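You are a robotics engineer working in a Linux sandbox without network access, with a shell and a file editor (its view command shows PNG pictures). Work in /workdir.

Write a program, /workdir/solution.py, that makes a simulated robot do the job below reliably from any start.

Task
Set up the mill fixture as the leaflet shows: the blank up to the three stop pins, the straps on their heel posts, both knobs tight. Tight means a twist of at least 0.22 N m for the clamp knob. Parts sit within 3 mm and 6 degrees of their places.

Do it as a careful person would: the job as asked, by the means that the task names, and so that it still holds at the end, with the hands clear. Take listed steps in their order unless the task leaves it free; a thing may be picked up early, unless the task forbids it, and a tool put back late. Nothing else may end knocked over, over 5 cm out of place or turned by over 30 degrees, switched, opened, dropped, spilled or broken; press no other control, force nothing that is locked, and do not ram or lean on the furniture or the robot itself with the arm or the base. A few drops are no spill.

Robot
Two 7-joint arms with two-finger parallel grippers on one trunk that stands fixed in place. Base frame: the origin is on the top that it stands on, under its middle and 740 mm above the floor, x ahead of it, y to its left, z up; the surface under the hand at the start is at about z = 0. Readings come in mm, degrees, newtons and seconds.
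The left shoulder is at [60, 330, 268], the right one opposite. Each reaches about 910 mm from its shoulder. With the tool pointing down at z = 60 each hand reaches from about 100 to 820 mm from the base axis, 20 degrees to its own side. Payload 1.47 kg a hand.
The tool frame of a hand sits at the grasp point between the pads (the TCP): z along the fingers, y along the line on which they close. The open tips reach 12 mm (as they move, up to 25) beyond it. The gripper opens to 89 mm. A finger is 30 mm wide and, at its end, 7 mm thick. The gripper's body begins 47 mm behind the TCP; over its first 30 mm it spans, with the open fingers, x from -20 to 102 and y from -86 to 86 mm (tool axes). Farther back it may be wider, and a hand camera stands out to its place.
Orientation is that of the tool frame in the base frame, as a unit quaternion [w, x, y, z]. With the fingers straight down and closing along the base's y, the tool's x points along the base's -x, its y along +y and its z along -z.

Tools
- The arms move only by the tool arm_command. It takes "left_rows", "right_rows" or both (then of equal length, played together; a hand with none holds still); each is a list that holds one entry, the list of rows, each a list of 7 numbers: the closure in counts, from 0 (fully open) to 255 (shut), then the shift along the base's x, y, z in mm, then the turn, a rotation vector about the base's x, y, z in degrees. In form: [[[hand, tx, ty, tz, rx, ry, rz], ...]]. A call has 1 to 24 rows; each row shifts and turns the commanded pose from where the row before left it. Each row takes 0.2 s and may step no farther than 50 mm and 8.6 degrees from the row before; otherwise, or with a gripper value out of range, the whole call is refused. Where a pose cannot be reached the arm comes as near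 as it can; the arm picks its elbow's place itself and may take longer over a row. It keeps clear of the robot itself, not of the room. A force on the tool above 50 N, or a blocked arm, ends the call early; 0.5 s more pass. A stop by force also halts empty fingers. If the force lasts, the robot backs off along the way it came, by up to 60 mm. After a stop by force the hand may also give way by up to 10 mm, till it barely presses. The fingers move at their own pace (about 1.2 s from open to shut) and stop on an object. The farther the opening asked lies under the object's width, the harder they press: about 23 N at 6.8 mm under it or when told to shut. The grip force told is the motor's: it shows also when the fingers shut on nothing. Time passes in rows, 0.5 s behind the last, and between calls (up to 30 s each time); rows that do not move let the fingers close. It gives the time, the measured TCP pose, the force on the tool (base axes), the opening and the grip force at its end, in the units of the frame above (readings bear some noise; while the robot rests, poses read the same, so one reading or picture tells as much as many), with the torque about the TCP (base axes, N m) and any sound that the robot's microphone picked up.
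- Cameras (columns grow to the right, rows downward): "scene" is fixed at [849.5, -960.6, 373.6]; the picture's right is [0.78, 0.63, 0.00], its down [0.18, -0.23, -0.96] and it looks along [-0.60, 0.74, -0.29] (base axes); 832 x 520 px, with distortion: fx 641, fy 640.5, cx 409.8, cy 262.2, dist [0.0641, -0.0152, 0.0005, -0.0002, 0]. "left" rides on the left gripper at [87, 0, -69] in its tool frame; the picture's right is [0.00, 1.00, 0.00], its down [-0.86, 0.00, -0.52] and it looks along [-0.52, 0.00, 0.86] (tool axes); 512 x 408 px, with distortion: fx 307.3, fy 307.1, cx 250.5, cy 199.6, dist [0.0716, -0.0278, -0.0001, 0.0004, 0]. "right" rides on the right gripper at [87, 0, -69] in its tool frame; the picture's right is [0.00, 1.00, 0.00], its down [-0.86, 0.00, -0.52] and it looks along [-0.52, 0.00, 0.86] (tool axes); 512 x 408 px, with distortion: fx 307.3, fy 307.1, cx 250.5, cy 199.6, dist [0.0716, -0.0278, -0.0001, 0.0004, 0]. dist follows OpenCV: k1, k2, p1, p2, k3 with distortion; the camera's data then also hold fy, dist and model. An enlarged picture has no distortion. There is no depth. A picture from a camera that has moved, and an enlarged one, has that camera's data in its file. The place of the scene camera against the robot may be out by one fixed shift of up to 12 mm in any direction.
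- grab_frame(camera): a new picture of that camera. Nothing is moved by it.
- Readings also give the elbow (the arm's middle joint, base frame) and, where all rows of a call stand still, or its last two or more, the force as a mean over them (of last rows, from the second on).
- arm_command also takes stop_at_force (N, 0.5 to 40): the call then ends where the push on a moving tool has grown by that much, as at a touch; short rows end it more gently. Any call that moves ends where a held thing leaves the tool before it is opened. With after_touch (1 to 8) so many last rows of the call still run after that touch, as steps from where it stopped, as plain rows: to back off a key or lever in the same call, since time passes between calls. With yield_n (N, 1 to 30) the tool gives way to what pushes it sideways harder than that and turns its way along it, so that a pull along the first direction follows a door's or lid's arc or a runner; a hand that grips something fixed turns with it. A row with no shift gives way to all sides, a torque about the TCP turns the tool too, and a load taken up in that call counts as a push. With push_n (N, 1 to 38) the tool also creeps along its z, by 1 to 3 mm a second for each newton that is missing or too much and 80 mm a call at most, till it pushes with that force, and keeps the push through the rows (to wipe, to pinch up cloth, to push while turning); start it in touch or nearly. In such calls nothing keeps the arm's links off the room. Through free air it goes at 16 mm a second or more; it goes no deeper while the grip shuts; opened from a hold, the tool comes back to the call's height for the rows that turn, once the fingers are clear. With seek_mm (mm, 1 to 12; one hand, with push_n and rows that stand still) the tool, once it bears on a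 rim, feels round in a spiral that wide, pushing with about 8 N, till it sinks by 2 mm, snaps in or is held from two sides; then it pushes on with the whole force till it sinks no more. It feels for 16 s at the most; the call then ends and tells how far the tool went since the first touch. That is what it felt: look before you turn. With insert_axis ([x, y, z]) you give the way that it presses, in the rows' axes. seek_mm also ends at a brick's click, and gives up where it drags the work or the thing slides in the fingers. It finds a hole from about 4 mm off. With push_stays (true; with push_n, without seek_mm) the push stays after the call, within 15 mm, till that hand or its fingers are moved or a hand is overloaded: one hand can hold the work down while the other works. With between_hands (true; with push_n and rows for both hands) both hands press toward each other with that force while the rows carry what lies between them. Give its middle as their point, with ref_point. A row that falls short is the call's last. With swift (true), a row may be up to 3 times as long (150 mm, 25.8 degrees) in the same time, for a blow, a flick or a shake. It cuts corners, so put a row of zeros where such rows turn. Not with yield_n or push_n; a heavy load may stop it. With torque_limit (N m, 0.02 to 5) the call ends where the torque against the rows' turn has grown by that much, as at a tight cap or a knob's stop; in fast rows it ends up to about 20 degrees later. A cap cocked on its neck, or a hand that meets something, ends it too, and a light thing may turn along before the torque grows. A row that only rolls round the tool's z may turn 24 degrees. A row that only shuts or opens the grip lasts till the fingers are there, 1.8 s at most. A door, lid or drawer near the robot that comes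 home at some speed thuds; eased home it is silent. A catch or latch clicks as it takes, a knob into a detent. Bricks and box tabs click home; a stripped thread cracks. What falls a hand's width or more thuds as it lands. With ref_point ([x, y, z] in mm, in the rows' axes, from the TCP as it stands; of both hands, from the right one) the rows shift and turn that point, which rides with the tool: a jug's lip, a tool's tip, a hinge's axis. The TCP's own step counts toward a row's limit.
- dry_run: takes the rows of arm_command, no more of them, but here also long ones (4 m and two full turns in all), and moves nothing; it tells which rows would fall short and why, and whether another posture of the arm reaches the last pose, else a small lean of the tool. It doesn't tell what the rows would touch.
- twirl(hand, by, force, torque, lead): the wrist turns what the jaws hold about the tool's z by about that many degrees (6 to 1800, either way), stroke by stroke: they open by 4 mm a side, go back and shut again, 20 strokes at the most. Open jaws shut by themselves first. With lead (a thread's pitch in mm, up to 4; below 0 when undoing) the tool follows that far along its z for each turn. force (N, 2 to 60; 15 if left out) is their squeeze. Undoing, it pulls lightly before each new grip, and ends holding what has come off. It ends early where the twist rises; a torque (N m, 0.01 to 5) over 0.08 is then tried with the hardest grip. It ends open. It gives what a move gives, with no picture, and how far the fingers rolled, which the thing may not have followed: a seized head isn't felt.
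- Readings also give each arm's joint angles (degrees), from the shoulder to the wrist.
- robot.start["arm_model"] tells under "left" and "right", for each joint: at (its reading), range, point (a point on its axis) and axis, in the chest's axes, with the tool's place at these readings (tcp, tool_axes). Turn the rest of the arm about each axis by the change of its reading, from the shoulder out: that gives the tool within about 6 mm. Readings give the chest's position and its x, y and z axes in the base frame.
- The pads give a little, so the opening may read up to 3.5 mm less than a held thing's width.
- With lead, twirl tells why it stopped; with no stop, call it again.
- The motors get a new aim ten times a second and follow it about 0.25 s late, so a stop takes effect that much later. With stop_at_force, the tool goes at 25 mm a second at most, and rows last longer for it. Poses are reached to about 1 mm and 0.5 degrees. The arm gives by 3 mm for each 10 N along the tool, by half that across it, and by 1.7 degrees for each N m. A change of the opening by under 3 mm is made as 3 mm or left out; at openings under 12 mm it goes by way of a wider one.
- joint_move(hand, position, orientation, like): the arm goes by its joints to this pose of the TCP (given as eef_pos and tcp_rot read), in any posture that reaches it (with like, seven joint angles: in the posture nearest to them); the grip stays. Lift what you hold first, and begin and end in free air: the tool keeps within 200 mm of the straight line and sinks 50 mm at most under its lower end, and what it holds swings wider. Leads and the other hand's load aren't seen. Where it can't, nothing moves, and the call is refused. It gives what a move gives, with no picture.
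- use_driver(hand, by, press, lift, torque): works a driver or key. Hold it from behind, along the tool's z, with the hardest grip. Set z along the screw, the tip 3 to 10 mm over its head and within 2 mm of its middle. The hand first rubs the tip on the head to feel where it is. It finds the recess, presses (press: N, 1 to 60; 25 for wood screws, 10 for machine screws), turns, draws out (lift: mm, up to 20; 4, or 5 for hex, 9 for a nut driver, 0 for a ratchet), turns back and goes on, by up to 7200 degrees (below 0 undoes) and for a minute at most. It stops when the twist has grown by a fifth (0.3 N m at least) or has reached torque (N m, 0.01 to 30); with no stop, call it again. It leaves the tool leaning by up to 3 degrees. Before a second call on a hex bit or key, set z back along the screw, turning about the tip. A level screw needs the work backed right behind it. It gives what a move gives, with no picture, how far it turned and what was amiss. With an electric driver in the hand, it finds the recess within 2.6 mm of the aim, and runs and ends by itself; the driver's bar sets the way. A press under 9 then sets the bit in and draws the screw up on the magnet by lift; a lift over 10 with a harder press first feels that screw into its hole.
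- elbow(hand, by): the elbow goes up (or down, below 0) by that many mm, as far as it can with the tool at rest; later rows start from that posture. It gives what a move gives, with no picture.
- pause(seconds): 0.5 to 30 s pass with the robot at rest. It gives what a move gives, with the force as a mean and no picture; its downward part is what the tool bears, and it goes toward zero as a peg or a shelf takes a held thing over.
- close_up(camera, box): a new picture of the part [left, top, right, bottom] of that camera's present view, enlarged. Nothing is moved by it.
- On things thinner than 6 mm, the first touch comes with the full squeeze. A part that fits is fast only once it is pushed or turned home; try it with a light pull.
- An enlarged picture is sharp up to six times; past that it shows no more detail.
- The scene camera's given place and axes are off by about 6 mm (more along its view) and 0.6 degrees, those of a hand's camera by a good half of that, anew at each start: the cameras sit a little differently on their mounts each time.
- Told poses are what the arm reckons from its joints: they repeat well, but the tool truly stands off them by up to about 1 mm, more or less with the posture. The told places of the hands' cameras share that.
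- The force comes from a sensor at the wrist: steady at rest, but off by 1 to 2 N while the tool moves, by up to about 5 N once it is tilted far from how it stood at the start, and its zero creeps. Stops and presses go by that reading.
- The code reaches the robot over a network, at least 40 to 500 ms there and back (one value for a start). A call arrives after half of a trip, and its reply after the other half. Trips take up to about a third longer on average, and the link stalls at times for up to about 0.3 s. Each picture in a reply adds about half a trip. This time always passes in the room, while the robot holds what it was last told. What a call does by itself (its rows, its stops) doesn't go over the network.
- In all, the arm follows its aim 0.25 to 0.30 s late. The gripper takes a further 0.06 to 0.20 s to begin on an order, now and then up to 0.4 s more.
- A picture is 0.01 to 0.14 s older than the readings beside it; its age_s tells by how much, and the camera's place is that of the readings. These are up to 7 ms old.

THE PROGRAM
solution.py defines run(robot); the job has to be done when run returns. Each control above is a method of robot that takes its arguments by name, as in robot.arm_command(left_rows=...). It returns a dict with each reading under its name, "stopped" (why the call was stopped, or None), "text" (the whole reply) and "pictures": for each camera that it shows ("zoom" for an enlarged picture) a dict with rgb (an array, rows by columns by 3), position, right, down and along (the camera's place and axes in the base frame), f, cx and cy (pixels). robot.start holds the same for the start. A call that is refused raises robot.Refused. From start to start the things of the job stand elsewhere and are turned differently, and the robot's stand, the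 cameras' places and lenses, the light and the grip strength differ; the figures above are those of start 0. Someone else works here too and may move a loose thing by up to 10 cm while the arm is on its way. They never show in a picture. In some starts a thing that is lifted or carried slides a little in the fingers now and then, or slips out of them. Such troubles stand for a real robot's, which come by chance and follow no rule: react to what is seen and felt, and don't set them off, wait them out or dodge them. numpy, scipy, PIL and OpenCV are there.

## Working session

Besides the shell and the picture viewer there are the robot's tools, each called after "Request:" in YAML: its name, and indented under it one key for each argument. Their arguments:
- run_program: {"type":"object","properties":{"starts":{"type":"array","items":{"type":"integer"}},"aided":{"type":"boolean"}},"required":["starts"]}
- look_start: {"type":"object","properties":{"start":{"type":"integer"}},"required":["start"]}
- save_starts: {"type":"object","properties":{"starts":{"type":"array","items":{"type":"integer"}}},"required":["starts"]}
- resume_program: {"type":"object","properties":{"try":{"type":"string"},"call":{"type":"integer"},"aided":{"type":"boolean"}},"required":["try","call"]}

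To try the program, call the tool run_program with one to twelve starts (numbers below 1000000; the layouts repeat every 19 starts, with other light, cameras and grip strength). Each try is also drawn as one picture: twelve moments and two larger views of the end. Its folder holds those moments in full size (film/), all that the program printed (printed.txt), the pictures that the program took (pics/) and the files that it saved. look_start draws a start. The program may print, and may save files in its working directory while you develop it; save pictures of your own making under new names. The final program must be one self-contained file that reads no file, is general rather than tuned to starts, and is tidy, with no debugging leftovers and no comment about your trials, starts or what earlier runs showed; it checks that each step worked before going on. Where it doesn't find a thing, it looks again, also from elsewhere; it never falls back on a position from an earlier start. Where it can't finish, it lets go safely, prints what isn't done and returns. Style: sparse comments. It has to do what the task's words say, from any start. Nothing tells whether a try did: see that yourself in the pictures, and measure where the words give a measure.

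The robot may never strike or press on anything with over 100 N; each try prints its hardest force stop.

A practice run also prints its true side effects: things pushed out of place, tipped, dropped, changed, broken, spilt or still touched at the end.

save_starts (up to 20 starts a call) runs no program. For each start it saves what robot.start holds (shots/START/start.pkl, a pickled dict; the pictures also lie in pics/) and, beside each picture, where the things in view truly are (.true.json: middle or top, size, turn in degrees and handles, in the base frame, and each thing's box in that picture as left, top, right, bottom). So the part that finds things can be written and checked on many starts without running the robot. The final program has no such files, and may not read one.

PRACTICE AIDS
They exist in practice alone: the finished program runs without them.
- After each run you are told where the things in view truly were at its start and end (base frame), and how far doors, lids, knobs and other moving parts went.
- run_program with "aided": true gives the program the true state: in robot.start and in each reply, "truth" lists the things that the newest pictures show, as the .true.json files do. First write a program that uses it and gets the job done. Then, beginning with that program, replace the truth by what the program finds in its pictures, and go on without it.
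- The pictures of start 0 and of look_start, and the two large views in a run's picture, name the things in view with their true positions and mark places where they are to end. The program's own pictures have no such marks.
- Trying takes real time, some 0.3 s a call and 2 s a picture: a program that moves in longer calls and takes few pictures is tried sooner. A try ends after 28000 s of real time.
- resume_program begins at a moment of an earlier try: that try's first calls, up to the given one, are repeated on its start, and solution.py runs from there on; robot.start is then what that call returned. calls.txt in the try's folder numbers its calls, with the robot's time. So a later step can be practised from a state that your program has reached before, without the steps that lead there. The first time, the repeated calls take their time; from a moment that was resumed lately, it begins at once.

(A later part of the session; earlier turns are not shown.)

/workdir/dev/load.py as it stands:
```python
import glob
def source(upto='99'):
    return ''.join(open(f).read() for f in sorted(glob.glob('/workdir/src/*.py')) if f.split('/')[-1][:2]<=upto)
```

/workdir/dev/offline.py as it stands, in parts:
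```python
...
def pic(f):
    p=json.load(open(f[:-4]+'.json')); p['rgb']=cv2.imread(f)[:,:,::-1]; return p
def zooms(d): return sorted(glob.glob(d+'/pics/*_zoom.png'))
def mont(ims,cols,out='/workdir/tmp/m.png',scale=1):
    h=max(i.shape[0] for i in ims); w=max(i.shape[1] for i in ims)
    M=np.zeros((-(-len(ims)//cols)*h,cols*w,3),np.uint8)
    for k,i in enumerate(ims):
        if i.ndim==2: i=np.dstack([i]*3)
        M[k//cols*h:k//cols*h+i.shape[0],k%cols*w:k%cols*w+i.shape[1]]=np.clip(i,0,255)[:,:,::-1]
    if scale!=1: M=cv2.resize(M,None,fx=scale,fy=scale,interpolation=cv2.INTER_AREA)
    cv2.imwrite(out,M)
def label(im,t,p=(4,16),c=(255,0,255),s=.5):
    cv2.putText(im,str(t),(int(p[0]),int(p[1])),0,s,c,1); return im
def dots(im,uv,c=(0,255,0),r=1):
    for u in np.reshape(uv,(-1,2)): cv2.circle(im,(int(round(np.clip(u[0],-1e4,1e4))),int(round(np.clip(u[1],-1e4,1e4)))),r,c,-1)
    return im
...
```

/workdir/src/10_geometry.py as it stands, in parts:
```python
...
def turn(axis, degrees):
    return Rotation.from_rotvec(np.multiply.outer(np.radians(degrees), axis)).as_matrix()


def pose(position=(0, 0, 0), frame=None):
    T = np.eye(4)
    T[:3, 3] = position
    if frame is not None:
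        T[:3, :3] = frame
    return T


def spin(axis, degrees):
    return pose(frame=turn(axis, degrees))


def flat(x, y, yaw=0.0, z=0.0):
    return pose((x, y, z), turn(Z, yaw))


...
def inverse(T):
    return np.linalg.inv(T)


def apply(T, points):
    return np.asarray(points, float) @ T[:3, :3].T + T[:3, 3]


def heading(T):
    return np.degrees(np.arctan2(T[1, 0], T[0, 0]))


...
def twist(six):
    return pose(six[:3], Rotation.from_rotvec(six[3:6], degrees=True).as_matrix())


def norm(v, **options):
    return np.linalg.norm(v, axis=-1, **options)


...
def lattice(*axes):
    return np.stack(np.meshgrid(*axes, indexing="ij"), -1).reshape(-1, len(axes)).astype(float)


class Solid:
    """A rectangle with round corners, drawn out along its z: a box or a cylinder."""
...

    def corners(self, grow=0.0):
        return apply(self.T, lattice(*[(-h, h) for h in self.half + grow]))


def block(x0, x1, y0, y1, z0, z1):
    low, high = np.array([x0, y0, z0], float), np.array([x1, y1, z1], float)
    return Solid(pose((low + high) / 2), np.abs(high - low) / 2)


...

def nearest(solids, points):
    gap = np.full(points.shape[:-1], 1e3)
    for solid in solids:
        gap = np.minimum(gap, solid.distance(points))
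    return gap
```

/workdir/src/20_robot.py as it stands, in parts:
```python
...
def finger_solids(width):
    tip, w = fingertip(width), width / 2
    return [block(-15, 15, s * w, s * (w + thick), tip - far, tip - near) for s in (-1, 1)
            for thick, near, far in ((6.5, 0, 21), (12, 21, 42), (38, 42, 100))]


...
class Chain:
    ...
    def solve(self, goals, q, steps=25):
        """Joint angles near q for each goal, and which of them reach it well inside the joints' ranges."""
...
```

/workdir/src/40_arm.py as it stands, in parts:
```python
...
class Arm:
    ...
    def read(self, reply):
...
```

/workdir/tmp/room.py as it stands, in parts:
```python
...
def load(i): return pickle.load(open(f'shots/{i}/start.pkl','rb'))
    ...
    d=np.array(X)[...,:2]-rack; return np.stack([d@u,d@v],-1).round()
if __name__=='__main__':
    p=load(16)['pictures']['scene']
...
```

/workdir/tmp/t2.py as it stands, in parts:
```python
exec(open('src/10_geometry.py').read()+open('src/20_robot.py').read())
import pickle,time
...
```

View /workdir/tmp/m.png

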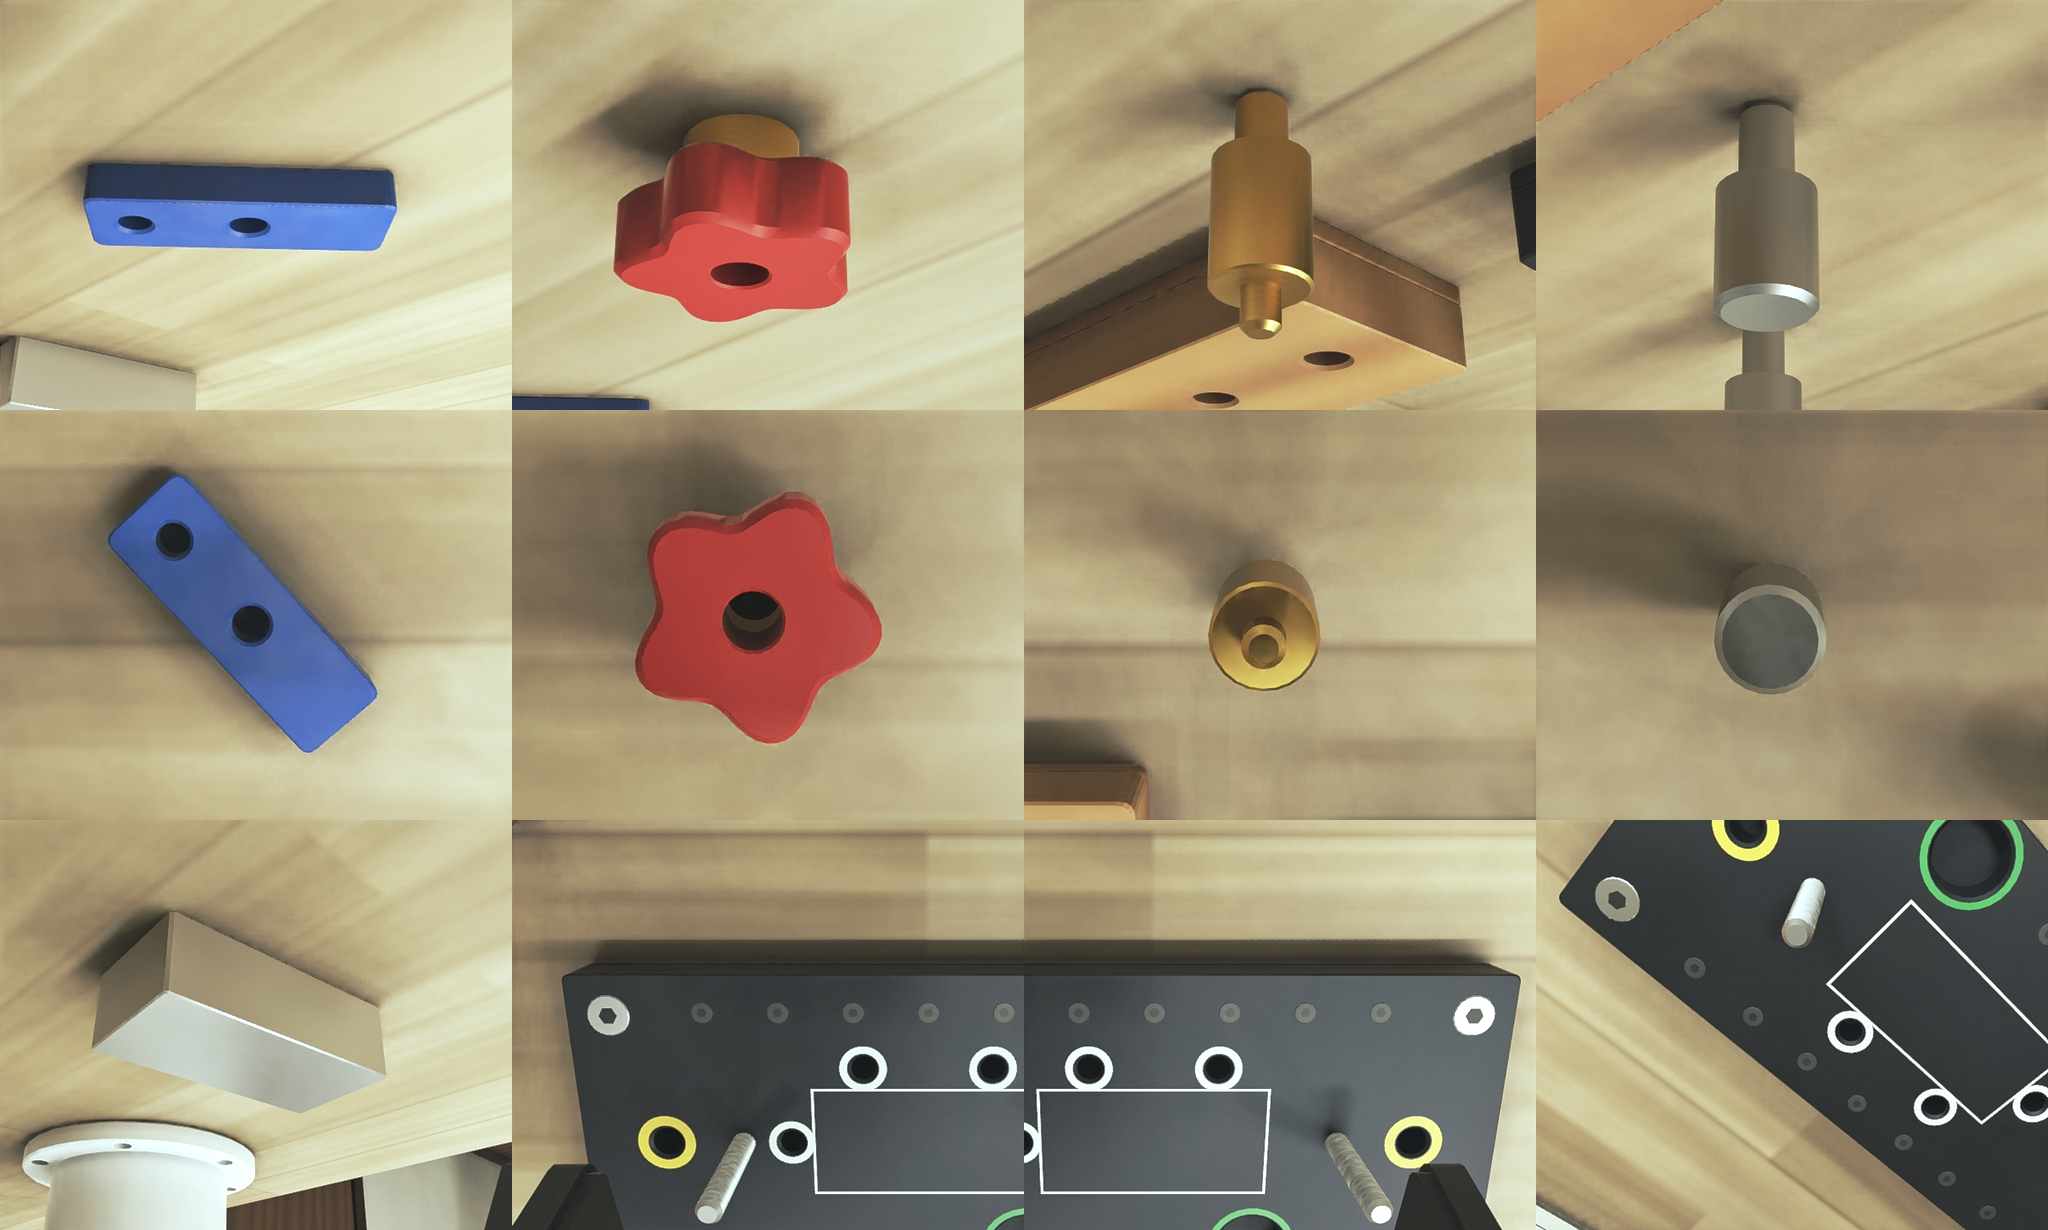

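```bash
cd /workdir && python3 - <<'E'
import re
p='src/10_geometry.py'; s=open(p).read()
s=s.replace('''    def corners(self, grow=0.0):
        return apply(self.T, lattice(*[(-h, h) for h in self.half + grow]))
''','''    def hides(self, points, eye, grow=0.0):
        """Which of the points it hides from the eye."""
        start = (points - self.T[:3, 3]) @ self.T[:3, :3]
        way = (eye - points) @ self.T[:3, :3] + 1e-9
        half = np.copysign(self.half + grow, way)
        first, last = ((-half - start) / way).max(-1), ((half - start) / way).min(-1)
        radius = norm(self.half[:2] - self.corner) + self.corner + grow
        square = np.sum(way[..., :2] ** 2, -1)
        middle = -np.sum(start[..., :2] * way[..., :2], -1) / square
        chord = np.sqrt(np.maximum(middle ** 2 + (radius ** 2 - np.sum(start[..., :2] ** 2, -1)) / square, 0))
        return np.maximum(np.maximum(first, middle - chord), 0) < np.minimum(np.minimum(last, middle + chord), 1)
''')
s=s.replace('''def nearest(solids, points):''','''def pillar(radius, z0, z1, x=0.0, y=0.0):
    return Solid(pose((x, y, (z0 + z1) / 2)), (radius, radius, (z1 - z0) / 2), radius)


def hidden(solids, points, eye, grow=0.0):
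    covered = np.zeros(points.shape[:-1], bool)
    for solid in solids:
        covered |= solid.hides(points, eye, grow)
    return covered


def nearest(solids, points):''')
open(p,'w').write(s)
E
cat > src/25_shapes.py <<'E'
# ---------------------------------------------------------------- the things of the job

def circle(radius=0.0, x=0.0, y=0.0, lobes=0.0):
    """An outline: points and outward normals."""
    angles = np.arange(0, 360, 4.0)
    normals = turn(Z, angles) @ X
    points = normals * (radius + lobes * np.cos(np.radians(5 * angles)))[:, None] + (x, y, 0)
    if lobes:
        normals = np.cross(np.roll(points, -1, 0) - np.roll(points, 1, 0), Z)
    return points, normals / norm(normals, keepdims=True)


def oblong(length, width, corner):
    ends = np.array([(1, 1, 0), (-1, 1, 0), (-1, -1, 0), (1, -1, 0)]) * (length / 2 - corner, width / 2 - corner, 0)
    points, normals = [], []
    for k in range(4):
        side = np.linspace(ends[k], ends[(k + 1) % 4], 40)[1:-1]
        normals.append(turn(Z, 90 * k + np.r_[0:91:15, np.full(38, 90)]) @ X)
        points.append(np.vstack([np.tile(ends[k], (7, 1)), side]) + corner * normals[-1])
    return np.vstack(points), np.vstack(normals)


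class Shape:
    """Solids that fill a thing, and its skins: an outline each, with its growth and height at every edge."""

    def __init__(self, solids, skins):
        self.solids = solids
        self.skins = [(points + np.array(levels)[:, :1, None] * normals + np.array(levels)[:, 1:, None] * Z, normals)
                      for (points, normals), *levels in skins]
        self.points = np.vstack([rings.reshape(-1, 3) for rings, _ in self.skins])
        self.low, self.high = self.points.min(0), self.points.max(0)
        self.middle = (self.low + self.high) / 2

    def at(self, T):
        return [solid.at(T) for solid in self.solids]

    def edges(self, T, view, count, screens=()):
        """About that many points on the edges that the view shows, in its own frame, and their normals there."""
        eye = apply(inverse(T), view.eye)
        pieces = []
        for rings, normals in self.skins:
            pieces += [(ring, (np.roll(ring, -1, 0) - np.roll(ring, 1, 0)) / 2) for ring in rings]
            for lower, upper in zip(rings, rings[1:]):
                facing = np.sum(np.cross(np.cross(Z, normals), upper - lower) * (eye - lower), 1)
                for k in np.flatnonzero((facing > 0) != (np.roll(facing, 1) > 0)):
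                    k -= abs(facing[k - 1]) < abs(facing[k])
                    if upper[k, 2] - lower[k, 2] > 2:
                        pieces.append((np.linspace(lower[k], upper[k], 30), np.tile((upper[k] - lower[k]) / 30, (30, 1))))
        points, steps = (np.vstack(column) for column in zip(*pieces))
        pixels = view.project(apply(T, points))
        along = view.project(apply(T, points + steps)) - pixels
        seen = view.holds(pixels) & ~hidden(self.solids, points, eye, -0.12)
        points, along = points[seen], along[seen]
        length = np.cumsum(norm(along))
        keep = np.unique(np.searchsorted(length, (np.arange(count) + 0.5) / count * length[-1])) if len(length) else []
        points, along = points[keep], along[keep]
        seen = ~hidden([*view.fingers, *screens], apply(T, points), view.eye, -0.3)
        return points[seen], (along / norm(along, keepdims=True))[seen, ::-1] * (1, -1)


DECK = 20.0
PIN_HOLES = [(-47.2, 0.0), (-22.0, 27.3), (22.0, 27.3)]
POST_HOLES = [(-91.0, 0.0), (91.0, 0.0)]
STUDS = [(-64.0, 0.0), (64.0, 0.0)]
STUD_TOP = 66.0
POCKET = (36.0, -42.0)

PLATE = Shape([block(-120, 120, -60, 60, 0, DECK)] + [pillar(4, DECK, STUD_TOP, *at) for at in STUDS],
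              [(oblong(240, 120, 3), (0, 0), (0, DECK - 0.5))]
              + [(circle(0, *at), (5.5, DECK), (8.2, DECK)) for at in PIN_HOLES]
              + [(circle(0, *at), (6.5, DECK), (10.1, DECK)) for at in POST_HOLES]
              + [(circle(0, *POCKET), (13.6, DECK), (16, DECK))]
              + [(circle(6.8, *at), (0, DECK)) for at in product((-106, 106), (-46, 46))])
PIN = Shape([pillar(4, 0, 13), pillar(7, 13, 30), pillar(6, 30, 31)],
            [(circle(), (4, 0.7), (4, 13), (7, 13), (7, 30), (6, 31))])
POST = Shape([pillar(5, 0, 13), pillar(9, 13, 37.5), pillar(3.5, 38, 46)],
             [(circle(), (5, 0.7), (5, 13), (9, 13), (9, 37.3), (3.5, 38), (3.5, 45), (2.5, 46))])
BLANK = Shape([block(-40, 40, -20, 20, 0, 25)], [(oblong(80, 40, 0.6), (0, 0.3), (0, 24.7))])
STRAP = Shape([block(-36, 36, -12, 12, 0, 10)],
              [(oblong(72, 24, 3), (0, 0.3), (0, 9.7)), (circle(5, -1), (0, 10)), (circle(4.5, 26), (0, 10))])
KNOB = Shape([pillar(9, 0, 10), pillar(14, 10, 22)] + [pillar(5.5, 10, 22, *at) for at in circle(13)[0][::18, :2]],
             [(circle(), (9, 0.5), (9, 10)), (circle(16.3, lobes=2.3), (0, 10.5), (0, 22), (-1, 23)),
              (circle(4.5), (0, 23))])
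PUCK = Shape([pillar(12, 0, 38)], [(circle(), (12, 0.5), (12, 37.5))])
RACK = Shape([block(-100, 100, -30, 30, 0, 22)], [(oblong(200, 60, 2), (0, 0.3), (0, 21.7))])


E
cat > src/30_view.py <<'E'
# ---------------------------------------------------------------- pictures

class View:
    """An enlarged picture of a hand camera, with the camera's pose and the fingers that hide part of it."""

    def __init__(self, picture, lens_error, width):
        self.rgb = np.asarray(picture["rgb"], np.float32)
        self.f, self.centre = picture["f"], np.array([picture["cx"], picture["cy"]])
        self.size = np.array(self.rgb.shape[1::-1])
        self.told = pose(picture["position"], np.array([picture[k] for k in ("right", "down", "along")]).T)
        self.tool = self.told @ inverse(LENS)
        self.fingers = [s.at(self.tool) for s in finger_solids(width)]
        self.T = self.told @ twist(lens_error)
        self.eye = self.T[:3, 3]
        self.log = np.log(self.rgb + 20)
        smooth = cv2.GaussianBlur(self.log, (0, 0), 0.9)
        self.slopes = [cv2.Scharr(smooth, -1, *order, scale=1 / 32) for order in ((1, 0), (0, 1))]

    def pixels(self, local):
        return self.centre + self.f * local[..., :2] / np.maximum(local[..., 2:], 1.0)

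    def project(self, points):
        return self.pixels((np.asarray(points, float) - self.eye) @ self.T[:3, :3])

    def ground(self, pixels, z):
        """Where the pixels' rays meet the level z."""
        rays = np.c_[(np.reshape(pixels, (-1, 2)) - self.centre) / self.f, np.ones(np.size(pixels) // 2)]
        rays = rays @ self.T[:3, :3].T
        return self.eye + rays * (z - self.eye[2]) / np.minimum(rays[:, 2:], -1e-3)

    def holds(self, pixels, border=2):
        return ((pixels > border) & (pixels < self.size - 1 - border)).all(-1)

    def scale(self, point):
        """Pixels per mm at a point."""
        return self.f / max(np.dot(point - self.eye, self.T[:3, 2]), 1.0)

    def lines(self, blur):
        """Direction (as a doubled angle) and sureness of the sharp edges, spread over about that many pixels."""
        across, down = self.slopes
        field = np.dstack([(across ** 2 - down ** 2).mean(2), 2 * (across * down).mean(2)])
        field /= (across ** 2 + down ** 2).mean(2)[..., None] + FAINT ** 2
        return (cv2.GaussianBlur(field, (0, 0), blur) - cv2.GaussianBlur(field, (0, 0), 2 * blur + 4)) * np.hypot(1.3, 0.6 * blur)

    def crossings(self, pixels, normals, reach):
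        """Offset and sureness of the edges met within reach along each normal."""
        offsets = np.arange(-reach - 1, reach + 1.1, 0.75)
        across, down = (sample(slope, pixels[:, None] + offsets[:, None] * normals[:, None]) for slope in self.slopes)
        rise = norm(across * normals[:, :1, None] + down * normals[:, 1:, None]) / np.sqrt(3)
        steep = (across ** 2 + down ** 2).mean(2)
        before, here, after = rise[:, :-2], rise[:, 1:-1], rise[:, 2:]
        peak = (here > before) & (here >= after)
        shift = peak * 0.375 * (after - before) / np.maximum(2 * here - before - after, 1e-9)
        return offsets[1:-1] + shift, peak * (here ** 2 / (steep[:, 1:-1] + FAINT ** 2)) ** 2


FAINT = 0.012


def sample(image, pixels):
    """The image's values at pixel places of any shape."""
    places = np.asarray(pixels, np.float32).reshape(-1, 2)
    rows = len(places) // 1024 + 1
    values = cv2.remap(image, np.resize(places, (rows, 1024, 2)), None, cv2.INTER_LINEAR)
    return values.reshape(-1, *image.shape[2:])[:len(places)].reshape(*np.shape(pixels)[:-1], *image.shape[2:])


def match(view, shape, poses, shifts, blur, screens=(), count=90):
    """Tries each pose with each shift; gives score and pose of each one's best, the best first."""
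    field = view.lines(max(blur * view.scale(poses[0][:3, 3]), 0.6)).astype(np.float32)
    moves = (shifts @ view.T[:3, :3]).astype(np.float32)
    found = []
    for T in poses:
        points, normals = shape.edges(T, view, count, screens)
        if len(points) > count / 4:
            local = apply(inverse(view.T) @ T, points).astype(np.float32) + moves[:, None]
            doubled = np.c_[normals[:, 0] ** 2 - normals[:, 1] ** 2, 2 * normals.prod(1)]
            scores = sample(field, view.pixels(local)).reshape(len(moves), -1) @ doubled.ravel()
            found.append((scores.max() / np.sqrt(count * len(points)), pose(shifts[scores.argmax()]) @ T))
    return sorted(found, key=lambda entry: -entry[0])


def align(views, shape, place, freedom, reach, screens=(), count=200):
    """Fits the numbers x, each about as free as told, so that place(x, view) lies on the edges in the views.

    Gives x and the share of the shape's edges that were found."""
    freedom = np.array(freedom, float)
    x = np.zeros(len(freedom))
    for spread in (reach, reach / 3, 0):
        rows = []
        for view in views:
            T = place(x, view)
            points, normals = shape.edges(T, view, count, screens)
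            pixels = view.project(apply(T, points))
            moved = [view.project(apply(place(x + step, view), points)) - pixels for step in np.diag(freedom / 100)]
            wide = max(spread * view.scale(apply(T, shape.middle)), 1.6)
            rows.append((100 * np.einsum("kni,ni->nk", moved, normals), *view.crossings(pixels, normals, 2 * wide), wide))
        if sum(len(row[0]) for row in rows) < count / 6:
            return x, 0.0
        step = np.zeros(len(x))
        for narrow in np.geomspace(1, 0.4, 8):
            A, b = np.eye(len(x)), -x / np.maximum(freedom, 1e-9)
            for slope, offsets, sure, wide in rows:
                weights = sure * np.exp(-0.5 * ((offsets - (slope @ step)[:, None]) / (wide * narrow)) ** 2)
                weights /= (weights.sum(1, keepdims=True) + 0.15) * (wide * narrow) ** 2
                A += slope.T @ (slope * weights.sum(1, keepdims=True))
                b += slope.T @ (weights * offsets).sum(1)
            step = np.linalg.solve(A, b)
        x += step * freedom
    hits = [(sure * np.exp(-0.5 * ((offsets - (slope @ step)[:, None]) / 1.3) ** 4)).max(1)
            for slope, offsets, sure, _ in rows]
    return x, np.concatenate(hits).mean()


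def settle(views, shape, T, freedom=(5, 5, 0, 0, 0, 5), reach=2.0, screens=(), axes=np.eye(3)):
    """The pose near T that fits the views, free to shift along and turn about the axes, and how well it fits."""
    pivot = pose(apply(T, shape.middle), axes)
    rest = inverse(pivot) @ T
    x, quality = align(views, shape, lambda x, view: pivot @ twist(x) @ rest, freedom, reach, screens)
    return pivot @ twist(x) @ rest, quality


E
cat >> dev/offline.py <<'E'
def overlay(view,shape,T,c=(0,255,0),im=None,n=200,r=0):
    im=np.ascontiguousarray(view.rgb.astype(np.uint8)) if im is None else im
    p,nn=shape.edges(T,view,n)
    return dots(im,view.project(apply(T,p)),c,r)
E
cat > /tmp/a.py <<'E'
exec(open('/workdir/dev/offline.py').read())
np.set_printoptions(precision=2)
P=pickle.load(open('/workdir/runs/005_start0/pics.pkl','rb'))
V=[View(p[2],np.zeros(6),88.8) for p in P[:42] if True]
pv=[V[k] for k in range(32) if k%4>=2]
t=time.time()
T0=flat(415,-290,-45)
r=match(V[29],PLATE,[flat(415,-290,a) for a in range(0,360,3)],lattice(np.arange(-40,41,4),np.arange(-40,41,4),[0]),2.5,count=150)
print(time.time()-t,[(round(s,2),T[:2,3],round(heading(T))) for s,T in r[:5]])
T0,q=settle([V[29]],PLATE,r[0][1],reach=4); print(T0[:3,3],heading(T0),q,time.time()-t)
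def place(x,v): return v.T@inverse(v.told@twist(x[:6]))@T0@twist(x[6:])
x,q=align(pv,PLATE,place,[4,4,4,.5,.5,.5,5,5,.3,.1,.1,2],4); print(x,q,time.time()-t)
pickle.dump((x[:6],T0@twist(x[6:])),open('/workdir/tmp/cal0.pkl','wb'))
L=x[:6];T0=T0@twist(x[6:])
V=[View(p[2],L,88.8) for p in P[:42] if True]
for k in range(2,32,4):
    T,q=settle(V[k:k+2],PLATE,T0,(2,2,2,0,0,1),1); print(k,T[:3,3]-T0[:3,3],round(heading(T)-heading(T0),2),round(q,2))
ims=[]
for k,S,xy in ((32,STRAP,(381,-455)),(34,KNOB,(507,-516)),(36,POST,(400,-114)),(38,PIN,(189,-94)),(40,BLANK,(236,-390))):
    t=time.time()
    r=match(V[k],S,[flat(*xy,a) for a in range(0,360,6)],lattice(np.arange(-9,10,1.5),np.arange(-9,10,1.5),[0]),1)
    T,q=settle(V[k:k+2],S,r[0][1]); print(k,round(r[0][0],2),T[:3,3],round(heading(T),1),round(q,2),time.time()-t)
    ims+= [overlay(V[k],S,T,r=1),overlay(V[k+1],S,T,r=1)]
mont(ims[0:8:2]+ims[1:8:2]+[ims[8]]+[overlay(V[k],PLATE,T0,r=1) for k in (30,31,11)],4)
E
python3 /tmp/a.py
```

```text
1.1841659545898438 [(np.float64(0.77), array([ 411., -290.]), -45), (np.float64(0.48), array([ 411., -290.]), -42), (np.float64(0.47), array([ 415., -286.]), -48), (np.float64(0.38), array([ 411., -290.]), 135), (np.float64(0.3), array([ 415., -286.]), 138)]
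[ 412.07 -289.12    0.  ] -44.94207548884972 0.8412431997587073 1.2046754360198975
[ 2.04 -2.11  1.55 -0.21  0.2  -0.07  2.96  1.46  0.09  0.25  0.08  0.07] 0.9073236092235423 1.5560920238494873
2 [0.16 0.08 0.26] -0.01 0.92
6 [ 0.29 -0.14  0.37] 0.04 0.91
10 [ 0.04 -0.16 -0.02] -0.02 0.95
14 [-0.16  0.09 -0.09] -0.01 0.95
18 [-0.03 -0.02 -0.18] -0.03 0.88
22 [-0.01  0.17  0.03] 0.03 0.95
26 [ 0.02 -0.19 -0.32] 0.03 0.92
30 [-0.06 -0.2  -0.27] -0.04 0.91
32 0.72 [ 381.45 -453.73    0.  ] 86.9 0.67 0.2198793888092041
34 0.68 [ 507.81 -514.44    0.  ] -124.2 0.52 0.4809300899505615
36 0.57 [ 399.43 -113.26    0.  ] -95.0 0.63 0.37872815132141113
38 0.63 [188.65 -93.3    0.  ] 89.3 0.55 0.33474206924438477
40 0.65 [ 235.38 -389.96    0.  ] 51.3 0.82 0.1979527473449707
```

View /workdir/tmp/m.png

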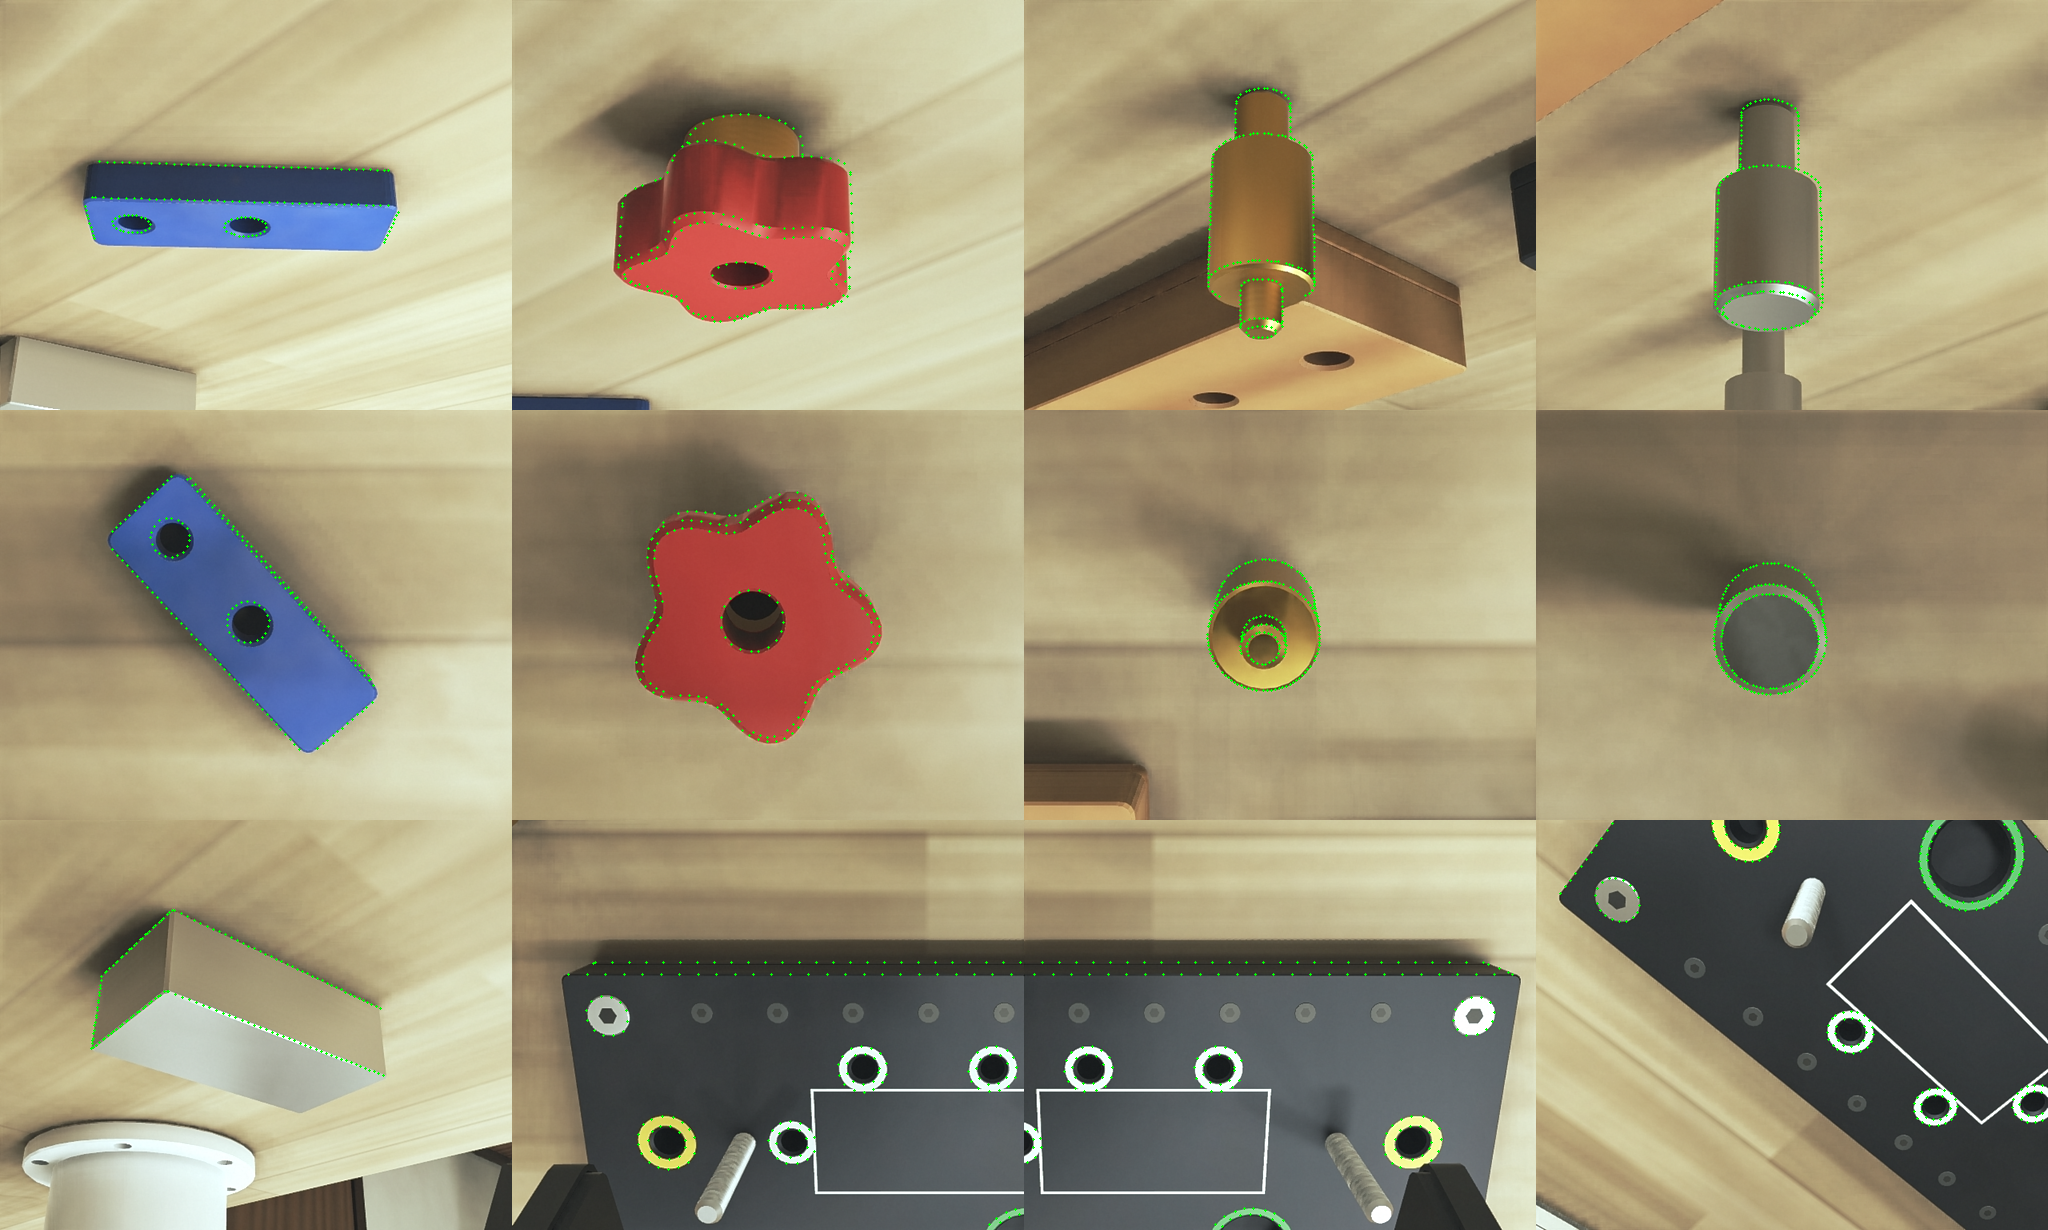

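```bash
cd /workdir && cat > dev/dims.py <<'E'
exec(open('/workdir/dev/offline.py').read())
from scipy.optimize import minimize
np.set_printoptions(precision=2)
def fitdims(views,make,p0,T0,names,yaw=False,free=(1,1,0)):
    n=len(p0)
    def poses(x): return [pose(np.r_[x[n+1+2*k:n+3+2*k],0])@T0@spin(Z,x[n]) for k in range(len(views))]
    x=np.r_[p0,0,np.zeros(2*len(views))]
    for blur in (1.5,0.7):
        F=[]
        for v in views:
            a,d=v.slopes
            f=np.dstack([(a**2-d**2).mean(2),2*(a*d).mean(2)]); m=(a**2+d**2).mean(2)[...,None]
            F.append(cv2.GaussianBlur((f/(m+.01**2)**.65).astype(np.float32),(0,0),blur))
        def cost(x):
            S=make(*x[:n]); c=0
            for v,f,T in zip(views,F,poses(x)):
                p,nn=S.edges(T,v,1500)
                c-=np.mean(np.sum(sample(f,v.project(apply(T,p)))*np.c_[nn[:,0]**2-nn[:,1]**2,2*nn.prod(1)],1))
            return c+1e-3*np.sum((x[:n]-p0)**2)
        for st in (.3,.15,.07,.03):
            for rep in range(3):
                c=cost(x)
                for i in range(len(x)):
                    if i==n and not yaw: continue
                    for s in (st,-st):
                        y=x.copy(); y[i]+=s; cy=cost(y)
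                        if cy<c: x,c=y,cy; break
    print(dict(zip(names.split(),np.round(x[:n],2).tolist())),x[n:],round(c,3))
    return make(*x[:n]),poses(x)
if __name__=='__main__':
    P=pickle.load(open('/workdir/runs/005_start0/pics.pkl','rb'))
    L,T0=pickle.load(open('/workdir/tmp/cal0.pkl','rb'))
    V=[View(p[2],L,88.8) for p in P[:42]]
    ims=[]
    def go(ks,*a,**k):
        S,Ts=fitdims([V[i] for i in ks],*a,**k)
        for i,T in list(zip(ks,Ts))[:2]: ims.append(overlay(V[i],S,T,n=300))
    go((38,39),lambda rs,c,h,r,t,rt:Shape([pillar(rs,0,h),pillar(r,h,t),pillar(rt,t,31)],[(circle(),(rs,c),(rs,h),(r,h),(r,t),(rt,31))]),[4,.7,13,7,30,6],flat(188.65,-93.3),'rs c h r t rt')
    go((36,37),lambda rs,c,h,r,t,t2,rn,tn,rt:Shape([pillar(rs,0,h),pillar(r,h,t),pillar(rn,t2,tn),pillar(rt,tn,46)],[(circle(),(rs,c),(rs,h),(r,h),(r,t),(rn,t2),(rn,tn),(rt,46))]),[5,.7,13,9,37.3,38,3.5,45,2.5],flat(399.43,-113.26),'rs c h r t t2 rn tn rt')
    go((32,33),lambda c,r1,x1,r2,x2,b:Shape([block(-36,36,-12,12,0,10)],[(oblong(72,24,c),(0,b),(0,10)),(circle(r1,x1),(0,10)),(circle(r2,x2),(0,10))]),[3,5,-1,4.5,26,.3],flat(381.45,-453.73,86.9),'c r1 x1 r2 x2 b',yaw=True)
    go((34,35),lambda rh,c,h,r,l,t,g,ri:Shape([pillar(rh,0,h),pillar(r-l,h,t)]+[pillar(5.5,h,t,*at) for at in circle(r+l-5.5)[0][::18,:2]],[(circle(),(rh,c),(rh,h)),(circle(r,lobes=l),(0,h),(0,t),(-g,23)),(circle(ri),(0,23))]),[9,.5,10.5,16.3,2.3,22,1,4.5],flat(507.8,-514.44,-124.2),'rh c h r l t g ri',yaw=True)
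    mont(ims,4)
    def plate(a,b,c,d,e,f,r1,r2,r3,r4,r5,r6,r7,sx,sy,su,st,sr,z):
        return Shape([block(-120,120,-60,60,0,20)]+[pillar(3.9,20,st,u,0) for u in (-su,su)],[(oblong(240,120,3),(0,0),(0,20))]+[(circle(0,*at),(r1,z),(r2,z)) for at in ((a,0),(-b,c),(b,c))]+[(circle(0,u,0),(r3,z),(r4,z)) for u in (-d,d)]+[(circle(0,e,f),(r5,z),(r6,z))]+[(circle(r7,*at),(0,z)) for at in product((-sx,sx),(-sy,sy))]+[(circle(0,u,0),(3.9,22),(3.9,st-1.2),(sr,st)) for u in (-su,su)])
    go((2,3,6,7,10,11,18,19,22,23,26,27),plate,[-47.2,22,27.3,91,36,-42,5.5,8.2,6.5,10.1,13.6,16,6.8,106,46,64,66,2.8,20],T0,'a b c d e f r1 r2 r3 r4 r5 r6 r7 sx sy su st sr z')
E
time python3 dev/dims.py
```

```text
{'rs': 3.88, 'c': -0.16, 'h': 12.9, 'r': 7.0, 't': 29.93, 'rt': 5.97} [ 0.   -0.7   0.38  0.   -0.04] -0.316
{'rs': 4.85, 'c': -0.29, 'h': 12.77, 'r': 9.0, 't': 37.34, 't2': 37.85, 'rn': 3.5, 'tn': 44.68, 'rt': 2.27} [ 0.   -0.94  0.15  0.03 -0.11] -0.318
{'c': 3.27, 'r1': 4.4, 'x1': -1.97, 'r2': 3.9, 'x2': 24.89, 'b': 0.83} [0.07 0.72 0.25 0.19 0.17] -0.483
{'rh': 9.02, 'c': 0.58, 'h': 11.03, 'r': 16.42, 'l': 2.33, 't': 22.11, 'g': 1.03, 'ri': 4.32} [ 0.22  0.25  0.48  0.04 -0.05] -0.366
{'a': -47.32, 'b': 22.0, 'c': 27.3, 'd': 91.0, 'e': 36.0, 'f': -41.93, 'r1': 5.27, 'r2': 8.17, 'r3': 6.27, 'r4': 10.1, 'r5': 13.45, 'r6': 16.0, 'r7': 6.9, 'sx': 105.93, 'sy': 45.89, 'su': 63.93, 'st': 66.03, 'sr': 2.64, 'z': 20.18} [ 0.    0.23  0.23  0.24  0.19  0.15 -0.04  0.3  -0.07  0.11 -0.35  0.03 -0.26  0.23  0.34  0.26  0.37 -0.07  0.07 -0.08  0.1   0.    0.12 -0.1   0.29] -4.321
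real	3m42.996s
user	3m17.569s
sys	0m0.764s
```

View /workdir/tmp/m.png

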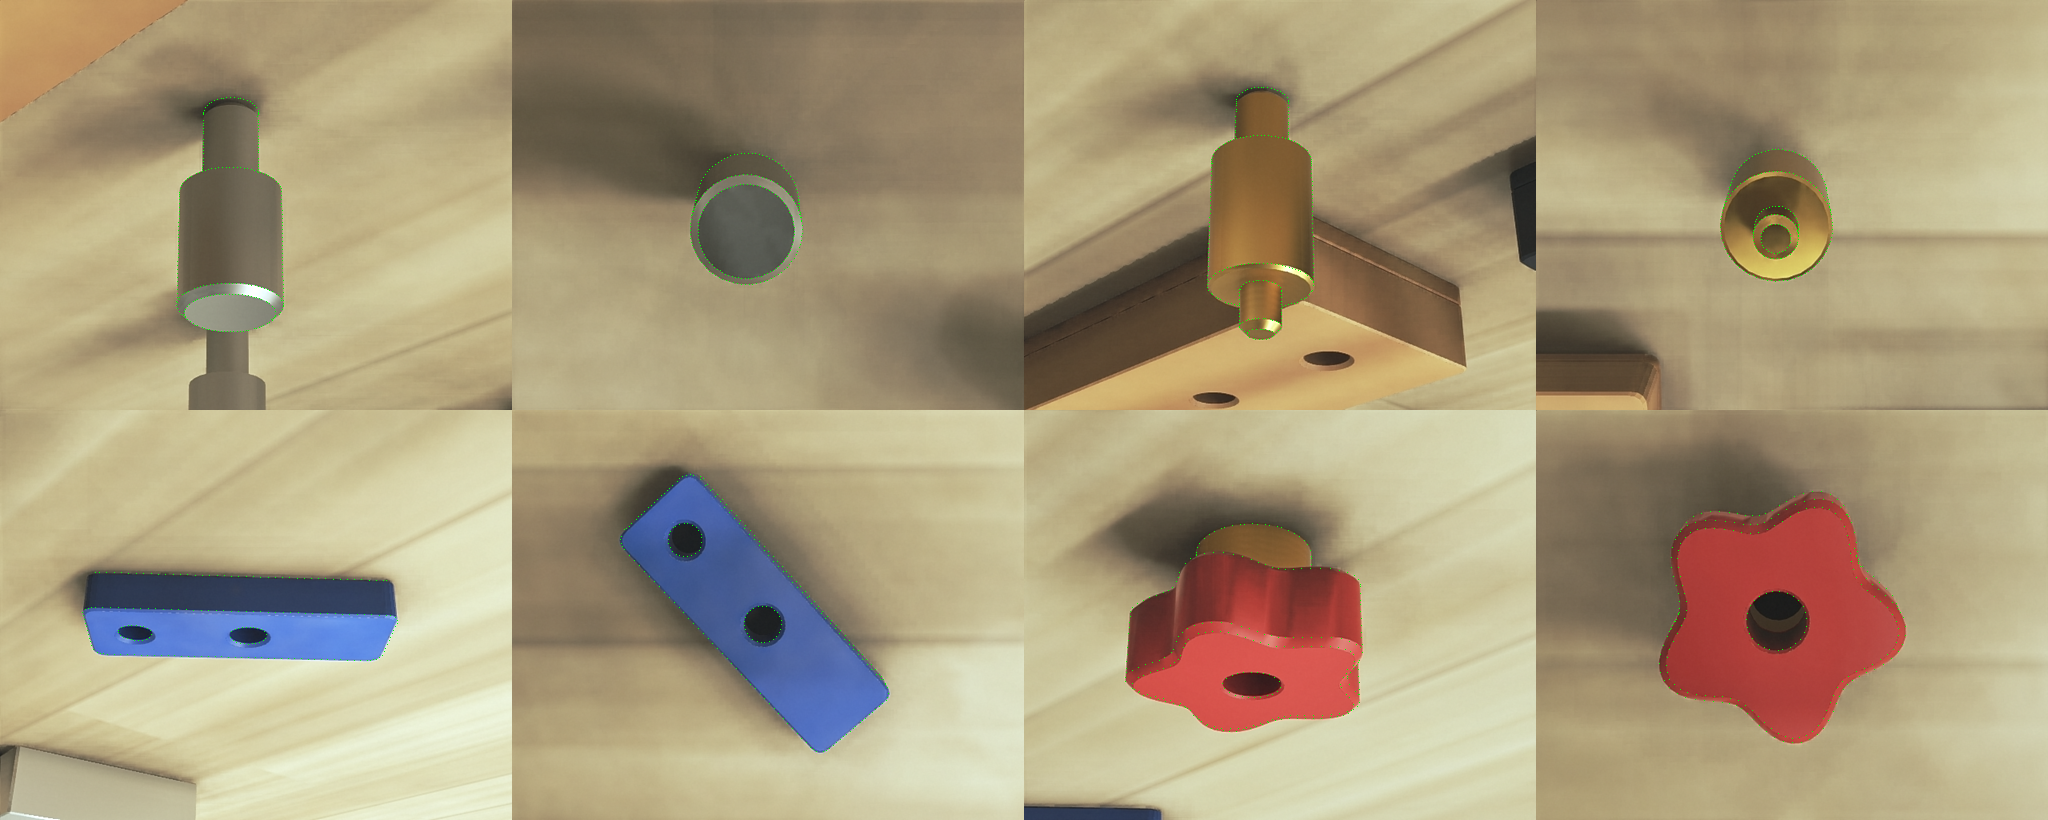

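```bash
cd /workdir && python3 - <<'E'
p='src/25_shapes.py'; s=open(p).read()
i=s.index('DECK = 20.0')
s=s[:i]+'''DECK = 20.0
PIN_HOLES = [(-47.3, 0.0), (-22.0, 27.3), (22.0, 27.3)]
POST_HOLES = [(-91.0, 0.0), (91.0, 0.0)]
STUDS = [(-64.0, 0.0), (64.0, 0.0)]
STUD_TOP = 66.0
POCKET = (36.0, -42.0)

PLATE = Shape([block(-120, 120, -60, 60, 0, DECK)] + [pillar(4, DECK, STUD_TOP, *at) for at in STUDS],
              [(oblong(240, 120, 3), (0, 0), (0, DECK))]
              + [(circle(r, *at), (0, DECK + 0.15)) for r, at in product((5.3, 8.15), PIN_HOLES)]
              + [(circle(r, *at), (0, DECK + 0.15)) for r, at in product((6.3, 10.1), POST_HOLES)]
              + [(circle(r, *POCKET), (0, DECK + 0.15)) for r in (13.45, 16)]
              + [(circle(6.9, *at), (0, DECK + 0.15)) for at in product((-106, 106), (-46, 46))])
PIN = Shape([pillar(3.9, 0, 13), pillar(7, 13, 30), pillar(6, 30, 31)],
            [(circle(), (3.9, 1), (3.9, 13), (7, 13), (7, 30), (6, 31))])
POST = Shape([pillar(4.9, 0, 13), pillar(9, 13, 37.4), pillar(3.5, 37.4, 44.8), pillar(2.3, 44.8, 46)],
             [(circle(), (4.9, 1), (4.9, 13), (9, 13), (9, 37.4), (3.5, 38), (3.5, 44.8), (2.3, 46))])
BLANK = Shape([block(-40, 40, -20, 20, 0, 25)], [(oblong(80, 40, 0.6), (0, 0), (0, 25))])
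STRAP = Shape([Solid(pose(5 * Z), (36, 12, 5), 3)],
              [(oblong(72, 24, 3), (0, 0.3), (0, 10)), (circle(4.6, -2), (0, 10)), (circle(4.1, 25), (0, 10))])
KNOB = Shape([pillar(9, 0, 11), pillar(14, 11, 22)] + [pillar(5.5, 11, 22, *at) for at in circle(13.2)[0][::18, :2]],
             [(circle(), (9, 0.5), (9, 11)), (circle(16.4, lobes=2.33), (0, 11), (0, 22.1), (-1, 23)),
              (circle(4.35), (0, 23))])
PUCK = Shape([pillar(12, 0, 38)], [(circle(), (12, 0.5), (12, 38))])
RACK = Shape([block(-100, 100, -30, 30, 0, 22)], [(oblong(200, 60, 2), (0, 0), (0, 22))])


'''
open(p,'w').write(s)
E
cat > /tmp/a.py <<'E'
exec(open('/workdir/dev/offline.py').read())
ims=[]
for k in (0,2,5,13,14,15):
    z=zooms(f'/workdir/runs/006_start{k}')
    for f in (z[0],z[5]): ims.append(label(np.ascontiguousarray(pic(f)['rgb']),k))
mont(ims,4)
E
python3 /tmp/a.py
```

```text
(no output)
```

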